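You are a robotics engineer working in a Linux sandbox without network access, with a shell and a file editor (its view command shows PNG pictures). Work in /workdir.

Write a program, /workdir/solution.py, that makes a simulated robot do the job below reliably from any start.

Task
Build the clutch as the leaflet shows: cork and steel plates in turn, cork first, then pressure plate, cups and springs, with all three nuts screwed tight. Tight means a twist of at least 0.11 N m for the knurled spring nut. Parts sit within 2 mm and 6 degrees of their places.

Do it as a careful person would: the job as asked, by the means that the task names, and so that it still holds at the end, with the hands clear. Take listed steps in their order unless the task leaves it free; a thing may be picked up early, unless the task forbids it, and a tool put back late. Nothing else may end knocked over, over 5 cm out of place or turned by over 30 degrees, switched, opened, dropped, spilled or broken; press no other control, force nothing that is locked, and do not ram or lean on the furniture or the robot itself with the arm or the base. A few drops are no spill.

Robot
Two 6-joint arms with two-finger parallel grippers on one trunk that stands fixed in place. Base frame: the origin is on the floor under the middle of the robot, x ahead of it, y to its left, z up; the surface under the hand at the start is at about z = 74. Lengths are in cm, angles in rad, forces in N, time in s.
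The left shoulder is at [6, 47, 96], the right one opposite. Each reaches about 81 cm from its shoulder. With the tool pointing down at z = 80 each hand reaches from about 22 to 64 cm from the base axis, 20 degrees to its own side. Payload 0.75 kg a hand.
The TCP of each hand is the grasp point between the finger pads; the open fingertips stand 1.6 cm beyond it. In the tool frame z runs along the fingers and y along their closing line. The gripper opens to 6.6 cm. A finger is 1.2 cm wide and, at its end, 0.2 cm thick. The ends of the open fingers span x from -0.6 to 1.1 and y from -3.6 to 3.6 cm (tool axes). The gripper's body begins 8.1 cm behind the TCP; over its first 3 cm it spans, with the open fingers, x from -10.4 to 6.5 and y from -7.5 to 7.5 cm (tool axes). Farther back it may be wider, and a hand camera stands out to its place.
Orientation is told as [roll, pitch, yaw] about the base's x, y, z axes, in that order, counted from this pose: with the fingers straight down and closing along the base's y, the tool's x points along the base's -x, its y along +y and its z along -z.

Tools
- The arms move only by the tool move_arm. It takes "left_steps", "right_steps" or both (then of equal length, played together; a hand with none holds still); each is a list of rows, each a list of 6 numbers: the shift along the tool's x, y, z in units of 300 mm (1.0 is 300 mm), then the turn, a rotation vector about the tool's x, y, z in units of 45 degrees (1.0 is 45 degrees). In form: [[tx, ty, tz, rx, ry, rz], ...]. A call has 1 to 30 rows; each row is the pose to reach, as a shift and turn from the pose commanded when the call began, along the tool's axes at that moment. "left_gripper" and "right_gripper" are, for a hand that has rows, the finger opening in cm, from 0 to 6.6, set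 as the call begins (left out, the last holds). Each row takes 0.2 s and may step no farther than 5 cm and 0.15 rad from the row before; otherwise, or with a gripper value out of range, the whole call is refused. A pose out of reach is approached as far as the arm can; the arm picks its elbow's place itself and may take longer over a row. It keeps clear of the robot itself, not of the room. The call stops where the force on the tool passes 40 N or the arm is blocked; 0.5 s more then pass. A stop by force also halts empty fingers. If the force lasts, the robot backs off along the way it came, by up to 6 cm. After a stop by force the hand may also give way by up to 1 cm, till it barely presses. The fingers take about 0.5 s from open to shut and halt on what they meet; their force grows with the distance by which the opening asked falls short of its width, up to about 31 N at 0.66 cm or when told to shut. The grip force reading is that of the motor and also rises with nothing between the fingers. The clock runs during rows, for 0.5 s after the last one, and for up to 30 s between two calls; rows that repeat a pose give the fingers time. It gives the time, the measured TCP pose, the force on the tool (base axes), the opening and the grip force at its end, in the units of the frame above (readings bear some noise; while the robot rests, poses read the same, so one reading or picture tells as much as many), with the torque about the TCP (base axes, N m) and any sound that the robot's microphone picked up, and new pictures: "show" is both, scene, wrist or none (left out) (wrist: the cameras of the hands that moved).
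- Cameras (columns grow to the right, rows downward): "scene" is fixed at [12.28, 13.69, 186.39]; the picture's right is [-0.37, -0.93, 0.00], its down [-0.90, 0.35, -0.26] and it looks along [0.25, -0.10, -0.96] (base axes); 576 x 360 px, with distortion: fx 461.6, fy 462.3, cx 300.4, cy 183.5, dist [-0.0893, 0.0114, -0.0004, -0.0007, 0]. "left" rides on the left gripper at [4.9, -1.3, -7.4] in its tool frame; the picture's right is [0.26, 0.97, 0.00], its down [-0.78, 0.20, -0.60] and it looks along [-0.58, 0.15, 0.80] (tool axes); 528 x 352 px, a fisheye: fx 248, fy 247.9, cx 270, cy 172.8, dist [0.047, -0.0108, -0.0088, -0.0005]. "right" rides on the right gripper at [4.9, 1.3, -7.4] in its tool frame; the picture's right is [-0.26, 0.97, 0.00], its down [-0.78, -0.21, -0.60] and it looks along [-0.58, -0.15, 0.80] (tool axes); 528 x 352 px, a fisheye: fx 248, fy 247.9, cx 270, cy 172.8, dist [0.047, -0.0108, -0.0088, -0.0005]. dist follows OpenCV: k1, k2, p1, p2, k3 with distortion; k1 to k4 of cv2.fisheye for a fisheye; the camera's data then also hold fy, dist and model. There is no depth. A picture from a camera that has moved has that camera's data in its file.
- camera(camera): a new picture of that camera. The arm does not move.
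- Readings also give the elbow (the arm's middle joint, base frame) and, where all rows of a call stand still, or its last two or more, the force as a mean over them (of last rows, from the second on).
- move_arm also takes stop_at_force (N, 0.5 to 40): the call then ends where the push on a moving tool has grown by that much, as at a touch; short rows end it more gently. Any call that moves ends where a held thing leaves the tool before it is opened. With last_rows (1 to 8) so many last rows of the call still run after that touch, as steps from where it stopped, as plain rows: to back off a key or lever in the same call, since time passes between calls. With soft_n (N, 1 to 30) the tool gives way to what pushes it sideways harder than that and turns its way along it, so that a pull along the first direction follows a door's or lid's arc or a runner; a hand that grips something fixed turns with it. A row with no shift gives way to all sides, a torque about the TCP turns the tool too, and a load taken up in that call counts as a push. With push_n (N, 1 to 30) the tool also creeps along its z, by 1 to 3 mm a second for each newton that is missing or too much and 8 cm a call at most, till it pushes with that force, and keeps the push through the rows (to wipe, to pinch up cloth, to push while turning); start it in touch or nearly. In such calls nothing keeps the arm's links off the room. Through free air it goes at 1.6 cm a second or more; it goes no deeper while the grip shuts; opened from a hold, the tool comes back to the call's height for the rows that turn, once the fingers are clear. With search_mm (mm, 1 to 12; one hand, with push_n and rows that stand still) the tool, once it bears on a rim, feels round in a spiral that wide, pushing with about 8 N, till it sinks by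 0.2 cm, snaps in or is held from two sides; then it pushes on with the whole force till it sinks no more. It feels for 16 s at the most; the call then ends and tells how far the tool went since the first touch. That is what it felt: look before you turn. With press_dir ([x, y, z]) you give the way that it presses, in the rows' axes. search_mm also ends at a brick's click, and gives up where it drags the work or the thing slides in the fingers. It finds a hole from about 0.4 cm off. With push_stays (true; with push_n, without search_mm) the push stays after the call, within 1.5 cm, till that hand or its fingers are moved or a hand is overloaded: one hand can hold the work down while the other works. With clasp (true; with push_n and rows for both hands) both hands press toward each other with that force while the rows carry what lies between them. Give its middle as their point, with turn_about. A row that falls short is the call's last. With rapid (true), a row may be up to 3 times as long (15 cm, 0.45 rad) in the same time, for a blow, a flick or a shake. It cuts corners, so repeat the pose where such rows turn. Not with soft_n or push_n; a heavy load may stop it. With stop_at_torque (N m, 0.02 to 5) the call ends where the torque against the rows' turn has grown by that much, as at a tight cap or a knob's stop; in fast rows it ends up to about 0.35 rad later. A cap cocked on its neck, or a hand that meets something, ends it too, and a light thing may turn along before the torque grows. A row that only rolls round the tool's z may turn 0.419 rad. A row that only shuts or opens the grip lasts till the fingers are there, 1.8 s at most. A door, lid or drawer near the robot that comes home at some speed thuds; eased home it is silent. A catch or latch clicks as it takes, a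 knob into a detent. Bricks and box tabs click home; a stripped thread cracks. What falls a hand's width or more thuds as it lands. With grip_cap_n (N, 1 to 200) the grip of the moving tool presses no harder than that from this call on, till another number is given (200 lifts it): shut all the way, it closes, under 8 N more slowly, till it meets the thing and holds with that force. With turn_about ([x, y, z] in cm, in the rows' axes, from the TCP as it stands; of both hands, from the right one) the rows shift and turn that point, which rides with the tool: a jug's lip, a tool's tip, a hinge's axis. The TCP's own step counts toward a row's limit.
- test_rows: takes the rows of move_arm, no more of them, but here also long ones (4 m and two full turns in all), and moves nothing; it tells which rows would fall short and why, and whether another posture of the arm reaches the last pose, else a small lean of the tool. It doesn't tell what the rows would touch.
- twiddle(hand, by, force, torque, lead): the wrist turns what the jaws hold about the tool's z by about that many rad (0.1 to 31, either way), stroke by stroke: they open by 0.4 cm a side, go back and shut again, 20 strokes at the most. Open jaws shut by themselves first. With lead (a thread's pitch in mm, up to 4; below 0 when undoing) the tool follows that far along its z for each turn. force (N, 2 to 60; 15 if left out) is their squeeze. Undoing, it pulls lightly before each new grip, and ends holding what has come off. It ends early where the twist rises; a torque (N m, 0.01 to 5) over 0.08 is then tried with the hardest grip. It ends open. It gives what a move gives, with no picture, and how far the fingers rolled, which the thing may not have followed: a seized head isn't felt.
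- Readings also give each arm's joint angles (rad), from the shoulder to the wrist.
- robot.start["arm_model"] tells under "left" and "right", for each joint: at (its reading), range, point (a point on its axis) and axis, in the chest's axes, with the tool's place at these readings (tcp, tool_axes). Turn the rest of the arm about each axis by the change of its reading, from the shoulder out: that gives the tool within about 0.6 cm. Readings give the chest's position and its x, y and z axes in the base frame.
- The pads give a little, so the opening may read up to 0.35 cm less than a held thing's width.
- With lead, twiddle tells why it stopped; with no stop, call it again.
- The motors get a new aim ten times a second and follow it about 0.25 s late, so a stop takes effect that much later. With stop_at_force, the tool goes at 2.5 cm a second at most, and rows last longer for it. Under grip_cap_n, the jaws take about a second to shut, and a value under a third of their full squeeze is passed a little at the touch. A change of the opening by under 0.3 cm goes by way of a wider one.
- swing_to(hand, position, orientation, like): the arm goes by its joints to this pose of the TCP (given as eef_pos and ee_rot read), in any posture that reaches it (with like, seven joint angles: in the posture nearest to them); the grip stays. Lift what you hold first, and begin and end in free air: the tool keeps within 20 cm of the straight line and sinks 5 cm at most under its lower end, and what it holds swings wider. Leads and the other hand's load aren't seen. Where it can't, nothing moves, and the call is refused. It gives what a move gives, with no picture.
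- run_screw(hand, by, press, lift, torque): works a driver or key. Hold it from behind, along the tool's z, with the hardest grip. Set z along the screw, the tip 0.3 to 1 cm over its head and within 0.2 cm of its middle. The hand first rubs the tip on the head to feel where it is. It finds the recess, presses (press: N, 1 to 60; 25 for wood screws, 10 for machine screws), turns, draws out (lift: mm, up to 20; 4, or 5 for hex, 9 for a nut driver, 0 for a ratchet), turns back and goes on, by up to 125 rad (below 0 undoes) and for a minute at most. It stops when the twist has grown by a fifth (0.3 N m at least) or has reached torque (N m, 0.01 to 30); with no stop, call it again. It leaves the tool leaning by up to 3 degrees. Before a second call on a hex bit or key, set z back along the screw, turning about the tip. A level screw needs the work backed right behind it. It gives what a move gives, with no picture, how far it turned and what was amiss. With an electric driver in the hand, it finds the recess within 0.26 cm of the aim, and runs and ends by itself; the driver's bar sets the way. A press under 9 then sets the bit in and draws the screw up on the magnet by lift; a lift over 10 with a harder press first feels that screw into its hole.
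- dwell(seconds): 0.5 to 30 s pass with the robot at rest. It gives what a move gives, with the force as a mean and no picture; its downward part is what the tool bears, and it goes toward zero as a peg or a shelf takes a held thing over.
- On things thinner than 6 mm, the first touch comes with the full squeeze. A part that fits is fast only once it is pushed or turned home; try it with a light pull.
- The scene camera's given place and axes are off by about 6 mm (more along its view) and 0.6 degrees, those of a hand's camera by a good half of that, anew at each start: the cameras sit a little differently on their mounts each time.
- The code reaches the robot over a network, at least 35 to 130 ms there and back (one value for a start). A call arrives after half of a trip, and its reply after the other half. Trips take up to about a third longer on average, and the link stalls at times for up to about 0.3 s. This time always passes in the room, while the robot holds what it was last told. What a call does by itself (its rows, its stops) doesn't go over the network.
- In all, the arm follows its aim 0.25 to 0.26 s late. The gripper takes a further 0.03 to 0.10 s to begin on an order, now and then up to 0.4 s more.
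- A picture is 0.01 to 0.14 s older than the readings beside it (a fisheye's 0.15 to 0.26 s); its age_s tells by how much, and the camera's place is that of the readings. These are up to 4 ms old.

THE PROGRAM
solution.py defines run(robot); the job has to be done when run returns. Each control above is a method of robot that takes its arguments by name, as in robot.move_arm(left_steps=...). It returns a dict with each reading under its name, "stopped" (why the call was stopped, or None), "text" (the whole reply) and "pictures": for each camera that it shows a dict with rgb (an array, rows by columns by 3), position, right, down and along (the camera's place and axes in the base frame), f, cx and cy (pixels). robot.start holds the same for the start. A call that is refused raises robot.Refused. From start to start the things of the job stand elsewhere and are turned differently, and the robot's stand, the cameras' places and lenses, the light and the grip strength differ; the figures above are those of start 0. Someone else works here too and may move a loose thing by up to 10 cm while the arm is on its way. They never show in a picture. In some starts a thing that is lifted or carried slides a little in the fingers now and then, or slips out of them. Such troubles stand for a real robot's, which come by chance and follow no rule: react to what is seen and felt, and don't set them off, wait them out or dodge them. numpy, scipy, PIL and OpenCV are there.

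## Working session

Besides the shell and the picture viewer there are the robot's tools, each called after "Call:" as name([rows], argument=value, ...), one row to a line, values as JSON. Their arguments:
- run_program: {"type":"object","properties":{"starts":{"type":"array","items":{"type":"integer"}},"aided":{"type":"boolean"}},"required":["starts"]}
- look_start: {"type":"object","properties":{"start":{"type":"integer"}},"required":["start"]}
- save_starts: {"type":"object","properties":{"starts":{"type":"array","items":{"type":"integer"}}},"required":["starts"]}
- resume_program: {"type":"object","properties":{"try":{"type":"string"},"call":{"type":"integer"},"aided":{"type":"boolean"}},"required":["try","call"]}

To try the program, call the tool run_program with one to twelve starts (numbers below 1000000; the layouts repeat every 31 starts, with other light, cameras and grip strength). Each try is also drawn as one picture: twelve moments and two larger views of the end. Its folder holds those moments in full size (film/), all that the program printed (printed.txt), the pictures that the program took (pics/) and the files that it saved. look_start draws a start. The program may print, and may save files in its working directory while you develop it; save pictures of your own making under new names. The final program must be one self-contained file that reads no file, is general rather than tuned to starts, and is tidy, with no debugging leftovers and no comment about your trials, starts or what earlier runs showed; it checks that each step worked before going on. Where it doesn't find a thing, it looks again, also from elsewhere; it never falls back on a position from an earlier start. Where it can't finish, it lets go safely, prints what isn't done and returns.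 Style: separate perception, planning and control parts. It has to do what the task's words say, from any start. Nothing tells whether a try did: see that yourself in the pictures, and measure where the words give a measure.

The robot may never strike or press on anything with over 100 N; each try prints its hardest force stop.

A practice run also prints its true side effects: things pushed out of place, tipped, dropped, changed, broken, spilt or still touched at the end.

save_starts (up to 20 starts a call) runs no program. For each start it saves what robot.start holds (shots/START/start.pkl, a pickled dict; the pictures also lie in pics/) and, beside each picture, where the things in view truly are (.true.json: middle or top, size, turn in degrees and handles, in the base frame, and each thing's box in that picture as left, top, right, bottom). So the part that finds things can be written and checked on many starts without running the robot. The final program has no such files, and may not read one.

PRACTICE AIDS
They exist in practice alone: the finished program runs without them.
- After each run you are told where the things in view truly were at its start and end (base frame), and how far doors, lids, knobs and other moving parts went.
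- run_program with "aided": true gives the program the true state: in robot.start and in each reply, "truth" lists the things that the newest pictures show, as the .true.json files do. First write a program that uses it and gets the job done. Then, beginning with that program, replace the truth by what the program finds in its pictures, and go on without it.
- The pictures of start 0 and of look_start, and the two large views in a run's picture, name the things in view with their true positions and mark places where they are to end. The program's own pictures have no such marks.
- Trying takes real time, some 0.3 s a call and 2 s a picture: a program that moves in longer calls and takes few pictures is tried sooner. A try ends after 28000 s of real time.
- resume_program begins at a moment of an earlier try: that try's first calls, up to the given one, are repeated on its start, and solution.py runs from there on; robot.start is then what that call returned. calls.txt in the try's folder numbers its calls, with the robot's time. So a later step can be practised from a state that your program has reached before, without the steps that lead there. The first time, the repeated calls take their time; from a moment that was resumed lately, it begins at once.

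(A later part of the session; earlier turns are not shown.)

View /workdir/v/a.png

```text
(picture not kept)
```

```bash
cd /workdir && cmp solution.py dev/solution_035.py && echo same && df -h . | tail -1
```

```text
same
/dev/vda        252G  5.9G   76G   8% /
```

Call:
run_program(starts=[415,416,417,418,419,420,421,422,423,424,425,426])

```text
start 415: the program ran to its end; ended at 1346 s after 752 calls; force stops 0; side effects: none; picture: runs/036_start415/film.png
truly, at the start (base frame, cm): clutch basket middle [47.3, 18.4, 78.3], turned -99.0 degrees; cork plate middle [36.7, 42.7, 76.5], turned -81.0 degrees; steel plate middle [37.3, -7.6, 76.4], turned -105.0 degrees; cork plate middle [50.3, 42.7, 76.5], turned -69.0 degrees; steel plate middle [36.9, -21.4, 76.4], turned -88.0 degrees; cork plate middle [36.7, 56.5, 76.5], turned -96.0 degrees; steel plate middle [50.5, -21.7, 76.4], turned -111.0 degrees; cork plate middle [50.3, 56.5, 76.5], turned -75.0 degrees; pressure plate middle [44.4, -8.0, 77.2], turned 49.0 degrees; spring cup middle [34.2, 26.4, 75.0], turned 150.0 degrees; clutch spring middle [54.4, 65.6, 75.5], turned -149.0 degrees; spring cup middle [35.6, 15.6, 75.0], turned -161.0 degrees; clutch spring middle [31.7, 19.8, 75.5], turned -15.0 degrees; clutch spring middle [32.8, 2.7, 76.9], turned 90.0 degrees; knurled spring nut middle [27.7, -0.3, 74.8], turned -109.0 degrees; knurled spring nut middle [55.6, -11.9, 76.2], turned -114.0 degrees
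truly, at the end (base frame, cm): clutch basket middle [47.2, 18.5, 78.3], turned -99.0 degrees; cork plate middle [47.2, 18.5, 79.8], turned -159.0 degrees; pressure plate middle [47.1, 18.5, 80.8], turned 141.0 degrees; spring cup middle [46.4, 20.4, 79.6], turned 140.0 degrees; clutch spring middle [45.9, 16.9, 80.2], turned 154.0 degrees; spring cup middle [49.2, 18.2, 79.6], turned -158.0 degrees; clutch spring middle [49.2, 18.1, 80.2], turned -12.0 degrees; spring cup middle [45.8, 16.9, 79.6], turned 15.0 degrees; clutch spring middle [46.4, 20.4, 80.2], turned 106.0 degrees; knurled spring nut middle [49.3, 18.2, 82.5], turned -88.0 degrees; knurled spring nut middle [45.9, 16.8, 82.5], turned -74.0 degrees; knurled spring nut middle [46.4, 20.4, 82.5], turned -165.0 degrees; clutch parts board middle [43.5, 46.5, 75.1], turned -90.0 degrees; folded blue t-shirt middle [45.9, -58.4, 76.9], turned -89.0 degrees; folded blue t-shirt middle [47.6, -57.9, 74.9], turned -91.0 degrees
Setback: a part slipped out of the fingers
Setback: a part slipped out of the fingers
The clutch is built, and all three nuts are tight.

start 416: the program ran to its end; ended at 1195 s after 685 calls; force stops 0; side effects: none; picture: runs/036_start416/film.png
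truly, at the start (base frame, cm): clutch basket middle [42.3, 9.2, 78.3], turned -89.0 degrees; cork plate middle [36.1, 35.8, 76.5], turned -75.0 degrees; steel plate middle [36.6, -14.6, 76.4], turned -105.0 degrees; cork plate middle [49.6, 37.1, 76.5], turned -63.0 degrees; steel plate middle [36.7, -28.5, 76.4], turned -85.0 degrees; cork plate middle [34.7, 49.5, 76.5], turned -90.0 degrees; steel plate middle [50.3, -28.5, 76.4], turned -110.0 degrees; cork plate middle [48.3, 50.8, 76.5], turned -69.0 degrees; pressure plate middle [41.1, -18.0, 77.2], turned 69.0 degrees; spring cup middle [27.3, 2.9, 75.0], turned -21.0 degrees; clutch spring middle [53.1, 4.2, 75.5], turned -119.0 degrees; spring cup middle [56.9, 11.5, 75.0], turned -180.0 degrees; clutch spring middle [28.8, 19.7, 75.5], turned -31.0 degrees; spring cup middle [52.4, 11.3, 75.0], turned -72.0 degrees; clutch spring middle [57.9, -14.3, 75.5], turned 154.0 degrees; knurled spring nut middle [56.3, -10.8, 76.2], turned -172.0 degrees
truly, at the end (base frame, cm): clutch basket middle [42.1, 9.5, 78.3], turned -89.0 degrees; cork plate middle [42.1, 9.5, 79.8], turned -29.0 degrees; pressure plate middle [42.1, 9.5, 80.8], turned 151.0 degrees; spring cup middle [44.2, 9.6, 79.6], turned -7.0 degrees; clutch spring middle [41.0, 11.4, 80.2], turned -93.0 degrees; spring cup middle [41.0, 7.7, 79.6], turned 120.0 degrees; clutch spring middle [44.1, 9.6, 80.2], turned -33.0 degrees; spring cup middle [41.0, 11.4, 79.6], turned -27.0 degrees; clutch spring middle [41.0, 7.7, 80.2], turned -177.0 degrees; knurled spring nut middle [41.1, 7.7, 82.5], turned -147.0 degrees; knurled spring nut middle [41.0, 11.3, 82.5], turned 115.0 degrees; knurled spring nut middle [44.2, 9.5, 82.5], turned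 -117.0 degrees; clutch parts board middle [42.5, 40.2, 75.1], turned -84.0 degrees; folded blue t-shirt middle [45.9, -68.4, 76.9], turned -89.0 degrees; folded blue t-shirt middle [47.6, -67.9, 74.9], turned -91.0 degrees; clutch fittings board middle [43.5, -18.5, 75.1], turned -90.0 degrees
Setback: the pressure plate is not where it was
The clutch is built, and all three nuts are tight.

start 417: the program ran to its end; ended at 956 s after 394 calls; force stops 0; side effects: none; picture: runs/036_start417/film.png
truly, at the start (base frame, cm): clutch basket middle [58.6, 13.5, 78.3], turned -91.0 degrees; cork plate middle [45.7, 42.7, 76.5], turned -82.0 degrees; steel plate middle [46.7, -9.7, 76.4], turned -104.0 degrees; cork plate middle [59.3, 42.5, 76.5], turned -70.0 degrees; steel plate middle [46.7, -23.5, 76.4], turned -85.0 degrees; cork plate middle [45.9, 56.5, 76.5], turned -97.0 degrees; steel plate middle [60.3, -23.5, 76.7], turned -110.0 degrees; cork plate middle [59.5, 56.3, 76.5], turned -76.0 degrees; pressure plate middle [63.1, -18.9, 77.0], turned 0.0 degrees; spring cup middle [39.7, 19.7, 75.0], turned -128.0 degrees; clutch spring middle [39.7, 13.5, 75.5], turned -136.0 degrees; spring cup middle [35.6, 32.5, 75.0], turned 48.0 degrees; clutch spring middle [43.4, 11.2, 75.5], turned 112.0 degrees; spring cup middle [42.2, 6.8, 75.0], turned -38.0 degrees; clutch spring middle [56.2, -3.4, 76.9], turned -146.0 degrees; knurled spring nut middle [50.2, -31.7, 74.8], turned 2.0 degrees
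truly, at the end (base frame, cm): clutch basket middle [58.6, 13.5, 78.3], turned -91.0 degrees; cork plate middle [58.5, 13.5, 79.8], turned -31.0 degrees; steel plate middle [58.5, 13.5, 79.5], turned 89.0 degrees; pressure plate middle [67.4, -17.0, 76.6], turned -14.0 degrees; spring cup middle [39.7, 19.7, 75.0], turned -128.0 degrees; clutch spring middle [39.7, 13.5, 75.5], turned -136.0 degrees; spring cup middle [35.6, 32.5, 75.0], turned 48.0 degrees; clutch spring middle [43.4, 11.2, 75.5], turned 112.0 degrees; spring cup middle [42.2, 6.8, 75.0], turned -38.0 degrees; knurled spring nut middle [50.2, -31.7, 74.8], turned 2.0 degrees; knurled spring nut middle [46.7, 19.9, 74.8], turned 11.0 degrees; clutch parts board middle [52.5, 46.4, 75.1], turned -91.0 degrees; folded blue t-shirt middle [55.9, -63.4, 76.9], turned -89.0 degrees; folded blue t-shirt middle [57.6, -62.9, 74.9], turned -91.0 degrees
Setback: a part slipped out of the fingers
Setback: the steel plate slipped out
Setback: a part slipped out of the fingers
Setback: the steel plate slipped out
Setback: the pressure plate is not where it was
Setback: the pressure plate cannot be taken from where it seems to lie
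Setback: the pressure plate cannot be taken from where it seems to lie
Setback: the pressure plate cannot be taken from where it seems to lie
Setback: the pressure plate cannot be taken from where it seems to lie
Setback: the pressure plate cannot be taken from where it seems to lie
Cannot go on: no pressure plate was found
Not put in: pressure plate, spring cup, spring cup, spring cup, spring, spring, spring, nut, nut, nut

start 418: the program ran to its end; ended at 1294 s after 713 calls; force stops 0; side effects: none; picture: runs/036_start418/film.png
truly, at the start (base frame, cm): clutch basket middle [44.4, 4.0, 78.3], turned 18.0 degrees; cork plate middle [36.7, 27.7, 76.5], turned -81.0 degrees; steel plate middle [35.8, -21.2, 76.4], turned -106.0 degrees; cork plate middle [50.3, 27.7, 76.5], turned -69.0 degrees; steel plate middle [35.3, -35.0, 76.4], turned -89.0 degrees; cork plate middle [36.7, 41.5, 76.5], turned -96.0 degrees; steel plate middle [48.9, -35.4, 76.4], turned -112.0 degrees; cork plate middle [50.3, 41.5, 76.5], turned -75.0 degrees; pressure plate middle [48.6, -27.1, 77.2], turned 108.0 degrees; spring cup middle [27.5, 35.8, 75.0], turned -14.0 degrees; clutch spring middle [31.9, 6.4, 75.5], turned 54.0 degrees; spring cup middle [59.9, 40.7, 75.0], turned 120.0 degrees; clutch spring middle [61.6, 32.9, 75.5], turned -176.0 degrees; spring cup middle [31.4, 12.0, 75.0], turned -167.0 degrees; clutch spring middle [58.7, -24.0, 75.5], turned -144.0 degrees; knurled spring nut middle [33.5, -8.6, 76.2], turned -119.0 degrees
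truly, at the end (base frame, cm): clutch basket middle [44.0, 4.6, 78.3], turned 17.0 degrees; cork plate middle [44.0, 4.6, 78.8], turned -163.0 degrees; cork plate middle [44.0, 4.5, 79.3], turned -43.0 degrees; cork plate middle [44.0, 4.6, 78.3], turned -163.0 degrees; cork plate middle [44.0, 4.5, 79.8], turned -163.0 degrees; pressure plate middle [43.9, 4.6, 80.8], turned 17.0 degrees; spring cup middle [46.0, 4.1, 79.6], turned -52.0 degrees; clutch spring middle [43.4, 6.7, 80.2], turned 68.0 degrees; spring cup middle [42.5, 3.0, 79.6], turned 165.0 degrees; clutch spring middle [42.5, 3.1, 80.2], turned 137.0 degrees; spring cup middle [43.3, 6.6, 79.6], turned -166.0 degrees; clutch spring middle [45.9, 4.1, 80.2], turned -128.0 degrees; knurled spring nut middle [43.4, 6.6, 82.5], turned -108.0 degrees; knurled spring nut middle [42.5, 3.0, 82.5], turned 157.0 degrees; knurled spring nut middle [46.0, 4.1, 82.5], turned 74.0 degrees; clutch parts board middle [43.5, 31.5, 75.1], turned -90.0 degrees
Setback: a part slipped out of the fingers
The clutch is built, and all three nuts are tight.

start 419: the program ran to its end; ended at 1602 s after 865 calls; force stops 0; side effects: none; picture: runs/036_start419/film.png
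truly, at the start (base frame, cm): clutch basket middle [51.5, 14.0, 78.3], turned -90.0 degrees; cork plate middle [41.7, 37.7, 76.5], turned -81.0 degrees; steel plate middle [39.7, -13.0, 76.4], turned -97.0 degrees; cork plate middle [55.3, 37.7, 76.5], turned -69.0 degrees; steel plate middle [41.5, -26.7, 76.4], turned -80.0 degrees; cork plate middle [41.7, 51.5, 76.5], turned -96.0 degrees; steel plate middle [55.0, -25.0, 76.4], turned -103.0 degrees; cork plate middle [55.3, 51.5, 76.5], turned -75.0 degrees; pressure plate middle [55.1, -14.5, 77.0], turned 44.0 degrees; spring cup middle [32.3, 53.9, 75.0], turned -56.0 degrees; clutch spring middle [63.7, 6.5, 75.5], turned -176.0 degrees; spring cup middle [56.3, 25.5, 76.4], turned -159.0 degrees; clutch spring middle [37.9, 7.4, 75.5], turned 126.0 degrees; spring cup middle [40.1, 22.5, 75.0], turned -156.0 degrees; clutch spring middle [41.2, 18.9, 75.5], turned 148.0 degrees; knurled spring nut middle [37.2, 13.5, 74.8], turned -166.0 degrees
truly, at the end (base frame, cm): clutch basket middle [49.4, 15.4, 78.3], turned -102.0 degrees; cork plate middle [49.5, 15.4, 79.8], turned -162.0 degrees; pressure plate middle [49.5, 15.4, 80.8], turned 19.0 degrees; spring cup middle [51.5, 15.0, 79.6], turned 123.0 degrees; clutch spring middle [48.0, 13.8, 80.2], turned 176.0 degrees; spring cup middle [48.1, 13.8, 79.6], turned -126.0 degrees; clutch spring middle [48.9, 17.3, 80.2], turned 109.0 degrees; spring cup middle [48.8, 17.4, 79.6], turned -170.0 degrees; clutch spring middle [51.5, 14.9, 80.2], turned 146.0 degrees; knurled spring nut middle [51.5, 15.0, 82.5], turned -154.0 degrees; knurled spring nut middle [48.0, 13.9, 82.5], turned -85.0 degrees; knurled spring nut middle [48.8, 17.4,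 82.5], turned 131.0 degrees; clutch parts board middle [48.5, 41.5, 75.1], turned -90.0 degrees; folded blue t-shirt middle [50.9, -63.4, 76.9], turned -89.0 degrees; folded blue t-shirt middle [52.6, -62.9, 74.9], turned -91.0 degrees; clutch fittings board middle [46.9, -15.9, 75.1], turned -83.0 degrees
Setback: the steel plate slipped out
Setback: a part slipped out of the fingers
Setback: the steel plate is not where it was
Setback: a part slipped out of the fingers
The clutch is built, and all three nuts are tight.

start 420: the program ran to its end; ended at 1575 s after 1053 calls; force stops 0; side effects: none; picture: runs/036_start420/film.png
truly, at the start (base frame, cm): clutch basket middle [55.4, -0.6, 78.3], turned -94.0 degrees; cork plate middle [46.7, 22.7, 76.5], turned -81.0 degrees; steel plate middle [47.2, -26.3, 76.4], turned -102.0 degrees; cork plate middle [60.3, 22.7, 76.5], turned -69.0 degrees; steel plate middle [47.7, -40.1, 76.4], turned -83.0 degrees; cork plate middle [46.7, 36.5, 76.5], turned -96.0 degrees; steel plate middle [61.3, -39.6, 76.4], turned -108.0 degrees; cork plate middle [60.3, 36.5, 76.5], turned -75.0 degrees; pressure plate middle [60.8, -40.8, 77.3], turned -72.0 degrees; spring cup middle [43.1, 7.4, 74.9], turned -174.0 degrees; clutch spring middle [41.4, -4.6, 75.5], turned 7.0 degrees; spring cup middle [66.6, 8.6, 75.0], turned 34.0 degrees; clutch spring middle [69.1, 35.6, 75.5], turned 174.0 degrees; spring cup middle [36.0, 23.9, 75.0], turned -142.0 degrees; clutch spring middle [42.1, -0.4, 75.5], turned -147.0 degrees; knurled spring nut middle [38.0, -28.3, 74.8], turned 102.0 degrees
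truly, at the end (base frame, cm): clutch basket middle [55.4, -0.6, 78.3], turned -94.0 degrees; cork plate middle [55.4, -0.6, 79.3], turned -154.0 degrees; cork plate middle [55.4, -0.6, 78.8], turned -34.0 degrees; cork plate middle [55.4, -0.6, 79.8], turned -154.0 degrees; cork plate middle [55.3, -0.6, 78.3], turned -154.0 degrees; pressure plate middle [55.3, -0.7, 80.8], turned 26.0 degrees; spring cup middle [54.2, -2.4, 79.6], turned -45.0 degrees; clutch spring middle [54.5, 1.2, 80.2], turned 0.0 degrees; spring cup middle [54.5, 1.2, 79.6], turned 57.0 degrees; clutch spring middle [54.2, -2.3, 80.2], turned 126.0 degrees; spring cup middle [57.5, -0.8, 79.6], turned -45.0 degrees; clutch spring middle [57.5, -0.8, 80.2], turned -129.0 degrees; knurled spring nut middle [54.2, -2.3, 82.5], turned -171.0 degrees; knurled spring nut middle [57.5, -0.7, 82.5], turned 117.0 degrees; knurled spring nut middle [54.5, 1.3, 82.5], turned -144.0 degrees; clutch fittings board middle [54.2, -29.9, 75.1], turned -88.0 degrees
The clutch is built, and all three nuts are tight.

start 421: the program ran to its end; ended at 1248 s after 706 calls; force stops 0; side effects: none; picture: runs/036_start421/film.png
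truly, at the start (base frame, cm): clutch basket middle [51.5, 24.0, 78.3], turned -90.0 degrees; cork plate middle [43.5, 49.1, 76.5], turned -79.0 degrees; steel plate middle [40.0, -1.0, 76.4], turned -106.0 degrees; cork plate middle [57.1, 49.7, 76.5], turned -67.0 degrees; steel plate middle [39.4, -14.8, 76.4], turned -88.0 degrees; cork plate middle [43.0, 62.9, 76.5], turned -94.0 degrees; steel plate middle [53.0, -15.4, 76.4], turned -113.0 degrees; cork plate middle [56.6, 63.5, 76.5], turned -73.0 degrees; pressure plate middle [45.7, -5.2, 77.1], turned 160.0 degrees; spring cup middle [31.2, 38.4, 75.0], turned 101.0 degrees; clutch spring middle [30.5, 28.0, 75.5], turned -106.0 degrees; spring cup middle [61.9, 32.8, 75.0], turned -104.0 degrees; clutch spring middle [36.5, 25.6, 75.5], turned -28.0 degrees; spring cup middle [32.0, 43.8, 75.0], turned 175.0 degrees; clutch spring middle [63.7, -15.1, 75.5], turned -124.0 degrees; knurled spring nut middle [38.1, 31.2, 74.8], turned 137.0 degrees
truly, at the end (base frame, cm): clutch basket middle [51.0, 24.4, 78.3], turned -89.0 degrees; cork plate middle [51.0, 24.4, 79.8], turned 150.0 degrees; pressure plate middle [51.0, 24.4, 80.8], turned 150.0 degrees; spring cup middle [53.1, 24.4, 79.6], turned 84.0 degrees; clutch spring middle [53.0, 24.4, 80.2], turned -95.0 degrees; spring cup middle [49.9, 22.5, 79.6], turned -64.0 degrees; clutch spring middle [49.9, 26.2, 80.2], turned -32.0 degrees; spring cup middle [49.9, 26.2, 79.6], turned 144.0 degrees; clutch spring middle [49.9, 22.5, 80.2], turned -83.0 degrees; knurled spring nut middle [49.9, 26.2, 82.5], turned 135.0 degrees; knurled spring nut middle [50.0, 22.6, 82.5], turned 158.0 degrees; knurled spring nut middle [53.1, 24.4, 82.5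], turned 15.0 degrees; folded blue t-shirt middle [50.9, -53.4, 76.9], turned -89.0 degrees; clutch parts board middle [50.2, 53.2, 75.1], turned -88.0 degrees; folded blue t-shirt middle [52.6, -52.9, 74.9], turned -91.0 degrees
The clutch is built, and all three nuts are tight.

start 422: the program ran to its end; ended at 1274 s after 746 calls; force stops 0; side effects: none; picture: runs/036_start422/film.png
truly, at the start (base frame, cm): clutch basket middle [45.3, -1.1, 78.3], turned -91.0 degrees; cork plate middle [37.6, 26.7, 76.5], turned -80.0 degrees; steel plate middle [35.6, -28.0, 76.4], turned -94.0 degrees; cork plate middle [51.2, 26.9, 76.5], turned -68.0 degrees; steel plate middle [37.9, -41.6, 76.4], turned -78.0 degrees; cork plate middle [37.5, 40.5, 76.5], turned -95.0 degrees; steel plate middle [51.3, -39.3, 76.4], turned -100.0 degrees; cork plate middle [51.1, 40.7, 76.5], turned -74.0 degrees; pressure plate middle [44.4, -26.0, 77.2], turned -148.0 degrees; spring cup middle [34.2, 17.0, 76.4], turned -89.0 degrees; clutch spring middle [34.9, 5.5, 75.5], turned -138.0 degrees; spring cup middle [40.2, 14.9, 76.4], turned 32.0 degrees; clutch spring middle [62.7, 23.3, 75.5], turned 9.0 degrees; spring cup middle [27.8, 13.4, 75.0], turned -167.0 degrees; clutch spring middle [57.4, -2.2, 75.5], turned -93.0 degrees; knurled spring nut middle [28.8, -8.3, 74.8], turned -127.0 degrees
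truly, at the end (base frame, cm): clutch basket middle [44.9, -1.0, 78.3], turned -90.0 degrees; cork plate middle [45.0, -1.0, 79.3], turned 150.0 degrees; cork plate middle [45.0, -1.0, 78.3], turned -90.0 degrees; cork plate middle [45.0, -1.0, 78.8], turned 150.0 degrees; cork plate middle [44.9, -1.0, 79.8], turned -30.0 degrees; pressure plate middle [44.9, -1.0, 80.8], turned 150.0 degrees; spring cup middle [43.9, 0.8, 79.6], turned -90.0 degrees; clutch spring middle [43.9, 0.8, 80.2], turned -126.0 degrees; spring cup middle [47.0, -1.0, 79.6], turned 75.0 degrees; clutch spring middle [47.1, -1.0, 80.2], turned -1.0 degrees; spring cup middle [43.8, -2.8, 79.6], turned 161.0 degrees; clutch spring middle [43.8, -2.8, 80.2], turned -112.0 degrees; knurled spring nut middle [47.0, -1.0, 82.5], turned -107.0 degrees; knurled spring nut middle [43.9, 0.8, 82.5], turned -2.0 degrees; knurled spring nut middle [43.9, -2.8, 82.5], turned -24.0 degrees; clutch parts board middle [44.4, 30.6, 75.1], turned -89.0 degrees
Setback: the steel plate slipped out
Setback: the fingers missed the nut on its stud
The clutch is built, and all three nuts are tight.

start 423: the program ran to its end; ended at 1355 s after 735 calls; force stops 0; side effects: none; picture: runs/036_start423/film.png
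truly, at the start (base frame, cm): clutch basket middle [38.0, 4.2, 78.3], turned 172.0 degrees; cork plate middle [43.2, 26.7, 76.5], turned -80.0 degrees; steel plate middle [41.7, -19.7, 76.4], turned -104.0 degrees; cork plate middle [56.8, 26.9, 76.5], turned -68.0 degrees; steel plate middle [41.7, -33.5, 76.4], turned -85.0 degrees; cork plate middle [43.0, 40.5, 76.5], turned -95.0 degrees; steel plate middle [55.3, -33.5, 76.4], turned -110.0 degrees; cork plate middle [56.6, 40.7, 76.5], turned -74.0 degrees; pressure plate middle [49.0, -28.6, 77.2], turned -78.0 degrees; spring cup middle [31.1, 16.2, 75.0], turned -94.0 degrees; clutch spring middle [48.7, -0.4, 75.5], turned -16.0 degrees; spring cup middle [59.1, 7.3, 75.0], turned 169.0 degrees; clutch spring middle [30.4, 21.0, 75.5], turned -113.0 degrees; spring cup middle [59.2, -2.8, 75.0], turned -83.0 degrees; clutch spring middle [63.6, -22.3, 75.5], turned 36.0 degrees; knurled spring nut middle [30.4, -22.1, 74.8], turned 112.0 degrees
truly, at the end (base frame, cm): clutch basket middle [37.1, 4.9, 78.3], turned 173.0 degrees; cork plate middle [37.2, 4.9, 79.8], turned -7.0 degrees; cork plate middle [37.2, 4.9, 78.3], turned -127.0 degrees; pressure plate middle [37.1, 5.0, 80.8], turned 173.0 degrees; spring cup middle [36.8, 2.9, 79.6], turned -101.0 degrees; clutch spring middle [35.4, 6.2, 80.2], turned -10.0 degrees; spring cup middle [39.0, 5.7, 79.6], turned -170.0 degrees; clutch spring middle [36.9, 2.9, 80.2], turned -122.0 degrees; spring cup middle [35.5, 6.2, 79.6], turned -19.0 degrees; clutch spring middle [39.0, 5.7, 80.2], turned 56.0 degrees; knurled spring nut middle [35.5, 6.2, 82.5], turned 66.0 degrees; knurled spring nut middle [36.9, 2.8, 82.5], turned 141.0 degrees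; knurled spring nut middle [39.1, 5.8, 82.5], turned -97.0 degrees; clutch parts board middle [49.9, 30.6, 75.1], turned -89.0 degrees; folded blue t-shirt middle [50.9, -73.4, 76.9], turned -89.0 degrees; folded blue t-shirt middle [52.6, -72.9, 74.9], turned -91.0 degrees
Setback: the steel plate hangs over its place
Setback: the steel plate is not where it was
The clutch is built, and all three nuts are tight.

start 424: the program ran to its end; ended at 1355 s after 786 calls; force stops 0; side effects: none; picture: runs/036_start424/film.png
truly, at the start (base frame, cm): clutch basket middle [55.0, 28.9, 78.3], turned -98.0 degrees; cork plate middle [46.8, 54.9, 76.5], turned -78.0 degrees; steel plate middle [45.6, 2.7, 76.4], turned -99.0 degrees; cork plate middle [60.4, 55.6, 76.5], turned -66.0 degrees; steel plate middle [46.7, -11.0, 76.4], turned -80.0 degrees; cork plate middle [46.0, 68.6, 76.5], turned -93.0 degrees; steel plate middle [60.3, -9.9, 76.4], turned -105.0 degrees; cork plate middle [59.6, 69.4, 76.5], turned -72.0 degrees; pressure plate middle [45.6, -11.5, 77.3], turned -40.0 degrees; spring cup middle [37.1, 30.2, 75.0], turned -142.0 degrees; clutch spring middle [65.7, 26.5, 75.5], turned -9.0 degrees; spring cup middle [41.8, 42.8, 76.4], turned 110.0 degrees; clutch spring middle [41.1, 20.0, 75.5], turned -156.0 degrees; spring cup middle [35.6, 58.5, 75.0], turned -151.0 degrees; clutch spring middle [56.0, 11.3, 76.9], turned -61.0 degrees; knurled spring nut middle [42.4, 31.2, 74.8], turned -174.0 degrees
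truly, at the end (base frame, cm): clutch basket middle [53.3, 30.1, 78.3], turned -91.0 degrees; cork plate middle [53.4, 30.1, 79.8], turned -151.0 degrees; pressure plate middle [53.3, 30.1, 80.8], turned -91.0 degrees; spring cup middle [55.4, 30.1, 79.6], turned -128.0 degrees; clutch spring middle [52.2, 28.4, 80.2], turned -166.0 degrees; spring cup middle [52.2, 28.4, 79.6], turned 137.0 degrees; clutch spring middle [55.4, 30.1, 80.2], turned -130.0 degrees; spring cup middle [52.3, 32.0, 79.6], turned 161.0 degrees; clutch spring middle [52.3, 31.9, 80.2], turned -51.0 degrees; knurled spring nut middle [52.3, 32.0, 82.5], turned -170.0 degrees; knurled spring nut middle [52.2, 28.3, 82.5], turned -171.0 degrees; knurled spring nut middle [55.4, 30.1, 82.5], turned -86.0 degrees; folded blue t-shirt middle [55.9, -48.4, 76.9], turned -89.0 degrees; clutch parts board middle [53.4, 59.0, 75.1], turned -87.0 degrees; folded blue t-shirt middle [57.6, -47.9, 74.9], turned -91.0 degrees
The clutch is built, and all three nuts are tight.

start 425: the program ran to its end; ended at 2277 s after 1142 calls; force stops 0; side effects: none; picture: runs/036_start425/film.png
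truly, at the start (base frame, cm): clutch basket middle [38.4, 12.9, 78.3], turned -10.0 degrees; cork plate middle [42.4, 38.9, 76.5], turned -84.0 degrees; steel plate middle [38.9, -10.9, 76.4], turned -105.0 degrees; cork plate middle [56.0, 38.3, 76.5], turned -72.0 degrees; steel plate middle [38.6, -24.7, 76.4], turned -88.0 degrees; cork plate middle [43.0, 52.7, 76.5], turned -99.0 degrees; steel plate middle [52.2, -24.9, 76.4], turned -111.0 degrees; cork plate middle [56.6, 52.1, 76.5], turned -78.0 degrees; pressure plate middle [42.5, -6.3, 77.1], turned -122.0 degrees; spring cup middle [48.7, 26.4, 76.4], turned 81.0 degrees; clutch spring middle [64.0, 22.3, 75.5], turned 159.0 degrees; spring cup middle [53.2, 23.2, 75.0], turned -30.0 degrees; clutch spring middle [53.2, 9.7, 75.5], turned -59.0 degrees; spring cup middle [59.3, 18.6, 75.0], turned 170.0 degrees; clutch spring middle [61.0, 1.9, 74.6], turned 98.0 degrees; knurled spring nut middle [54.1, 17.1, 74.8], turned -89.0 degrees
truly, at the end (base frame, cm): clutch basket middle [37.8, 13.9, 78.3], turned -18.0 degrees; cork plate middle [37.8, 13.9, 79.8], turned -78.0 degrees; pressure plate middle [37.8, 14.0, 80.8], turned 101.0 degrees; spring cup middle [38.4, 15.9, 79.6], turned 19.0 degrees; clutch spring middle [35.7, 13.6, 80.2], turned 78.0 degrees; spring cup middle [35.7, 13.5, 79.6], turned -40.0 degrees; spring cup middle [39.2, 12.3, 79.6], turned 151.0 degrees; clutch spring middle [39.1, 12.4, 80.2], turned -179.0 degrees; knurled spring nut middle [35.7, 13.5, 82.5], turned -87.0 degrees; knurled spring nut middle [39.2, 12.4, 82.5], turned -79.0 degrees; knurled spring nut middle [38.4, 15.9, 82.5], turned 92.0 degrees; clutch parts board middle [49.3, 42.4, 75.1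], turned -93.0 degrees; folded blue t-shirt middle [50.9, -63.4, 76.9], turned -89.0 degrees; folded blue t-shirt middle [52.6, -62.9, 74.9], turned -91.0 degrees
Setback: a part slipped out of the fingers
Setback: a part slipped out of the fingers
Setback: the steel plate slipped out
Setback: the fingers missed the spring
Setback: the fingers missed the spring
Setback: the fingers missed the spring
Setback: the fingers missed the spring
Setback: the fingers missed the spring
Setback: the fingers missed the spring
Setback: the fingers missed the spring
Setback: the fingers missed the spring
Setback: the spring is not where it was
Setback: a part slipped out of the fingers
Setback: the nut's thread did not catch
Setback: a part slipped out of the fingers
Setback: the fingers missed the nut
Setback: the nut is not where it was
The clutch is built, and all three nuts are tight.

start 426: the program ran to its end; ended at 1471 s after 806 calls; force stops 0; side effects: none; picture: runs/036_start426/film.png
truly, at the start (base frame, cm): clutch basket middle [52.6, 15.2, 78.3], turned -86.0 degrees; cork plate middle [43.3, 39.9, 76.5], turned -84.0 degrees; steel plate middle [43.4, -10.5, 76.4], turned -101.0 degrees; cork plate middle [56.8, 39.3, 76.5], turned -72.0 degrees; steel plate middle [44.1, -24.3, 76.4], turned -82.0 degrees; cork plate middle [43.9, 53.7, 76.5], turned -99.0 degrees; steel plate middle [57.7, -23.6, 76.4], turned -107.0 degrees; cork plate middle [57.5, 53.1, 76.5], turned -78.0 degrees; pressure plate middle [44.5, -25.5, 77.3], turned -109.0 degrees; spring cup middle [38.3, 23.1, 75.0], turned -143.0 degrees; clutch spring middle [32.6, 34.4, 75.5], turned 92.0 degrees; spring cup middle [31.8, -1.0, 75.0], turned -52.0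 degrees; clutch spring middle [63.4, 19.6, 75.5], turned 1.0 degrees; spring cup middle [33.0, 18.2, 75.0], turned 105.0 degrees; clutch spring middle [41.9, 23.0, 75.5], turned -104.0 degrees; knurled spring nut middle [37.0, 13.8, 74.8], turned -115.0 degrees
truly, at the end (base frame, cm): clutch basket middle [51.6, 15.6, 78.3], turned -90.0 degrees; cork plate middle [51.6, 15.5, 79.8], turned -31.0 degrees; pressure plate middle [51.6, 15.5, 80.8], turned -89.0 degrees; spring cup middle [50.6, 17.4, 79.6], turned -161.0 degrees; clutch spring middle [50.5, 17.4, 80.2], turned 71.0 degrees; spring cup middle [50.6, 13.7, 79.6], turned 36.0 degrees; clutch spring middle [50.6, 13.7, 80.2], turned -21.0 degrees; spring cup middle [53.7, 15.5, 79.6], turned 162.0 degrees; clutch spring middle [53.8, 15.5, 80.2], turned 160.0 degrees; knurled spring nut middle [50.5, 13.8, 82.5], turned -134.0 degrees; knurled spring nut middle [53.7, 15.5, 82.5], turned -105.0 degrees; knurled spring nut middle [50.5, 17.4, 82.5], turned 118.0 degrees; clutch parts board middle [50.2, 43.4, 75.1], turned -93.0 degrees; folded blue t-shirt middle [50.9, -63.4, 76.9], turned -89.0 degrees; folded blue t-shirt middle [52.6, -62.9, 74.9], turned -91.0 degrees
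The clutch is built, and all three nuts are tight.
```

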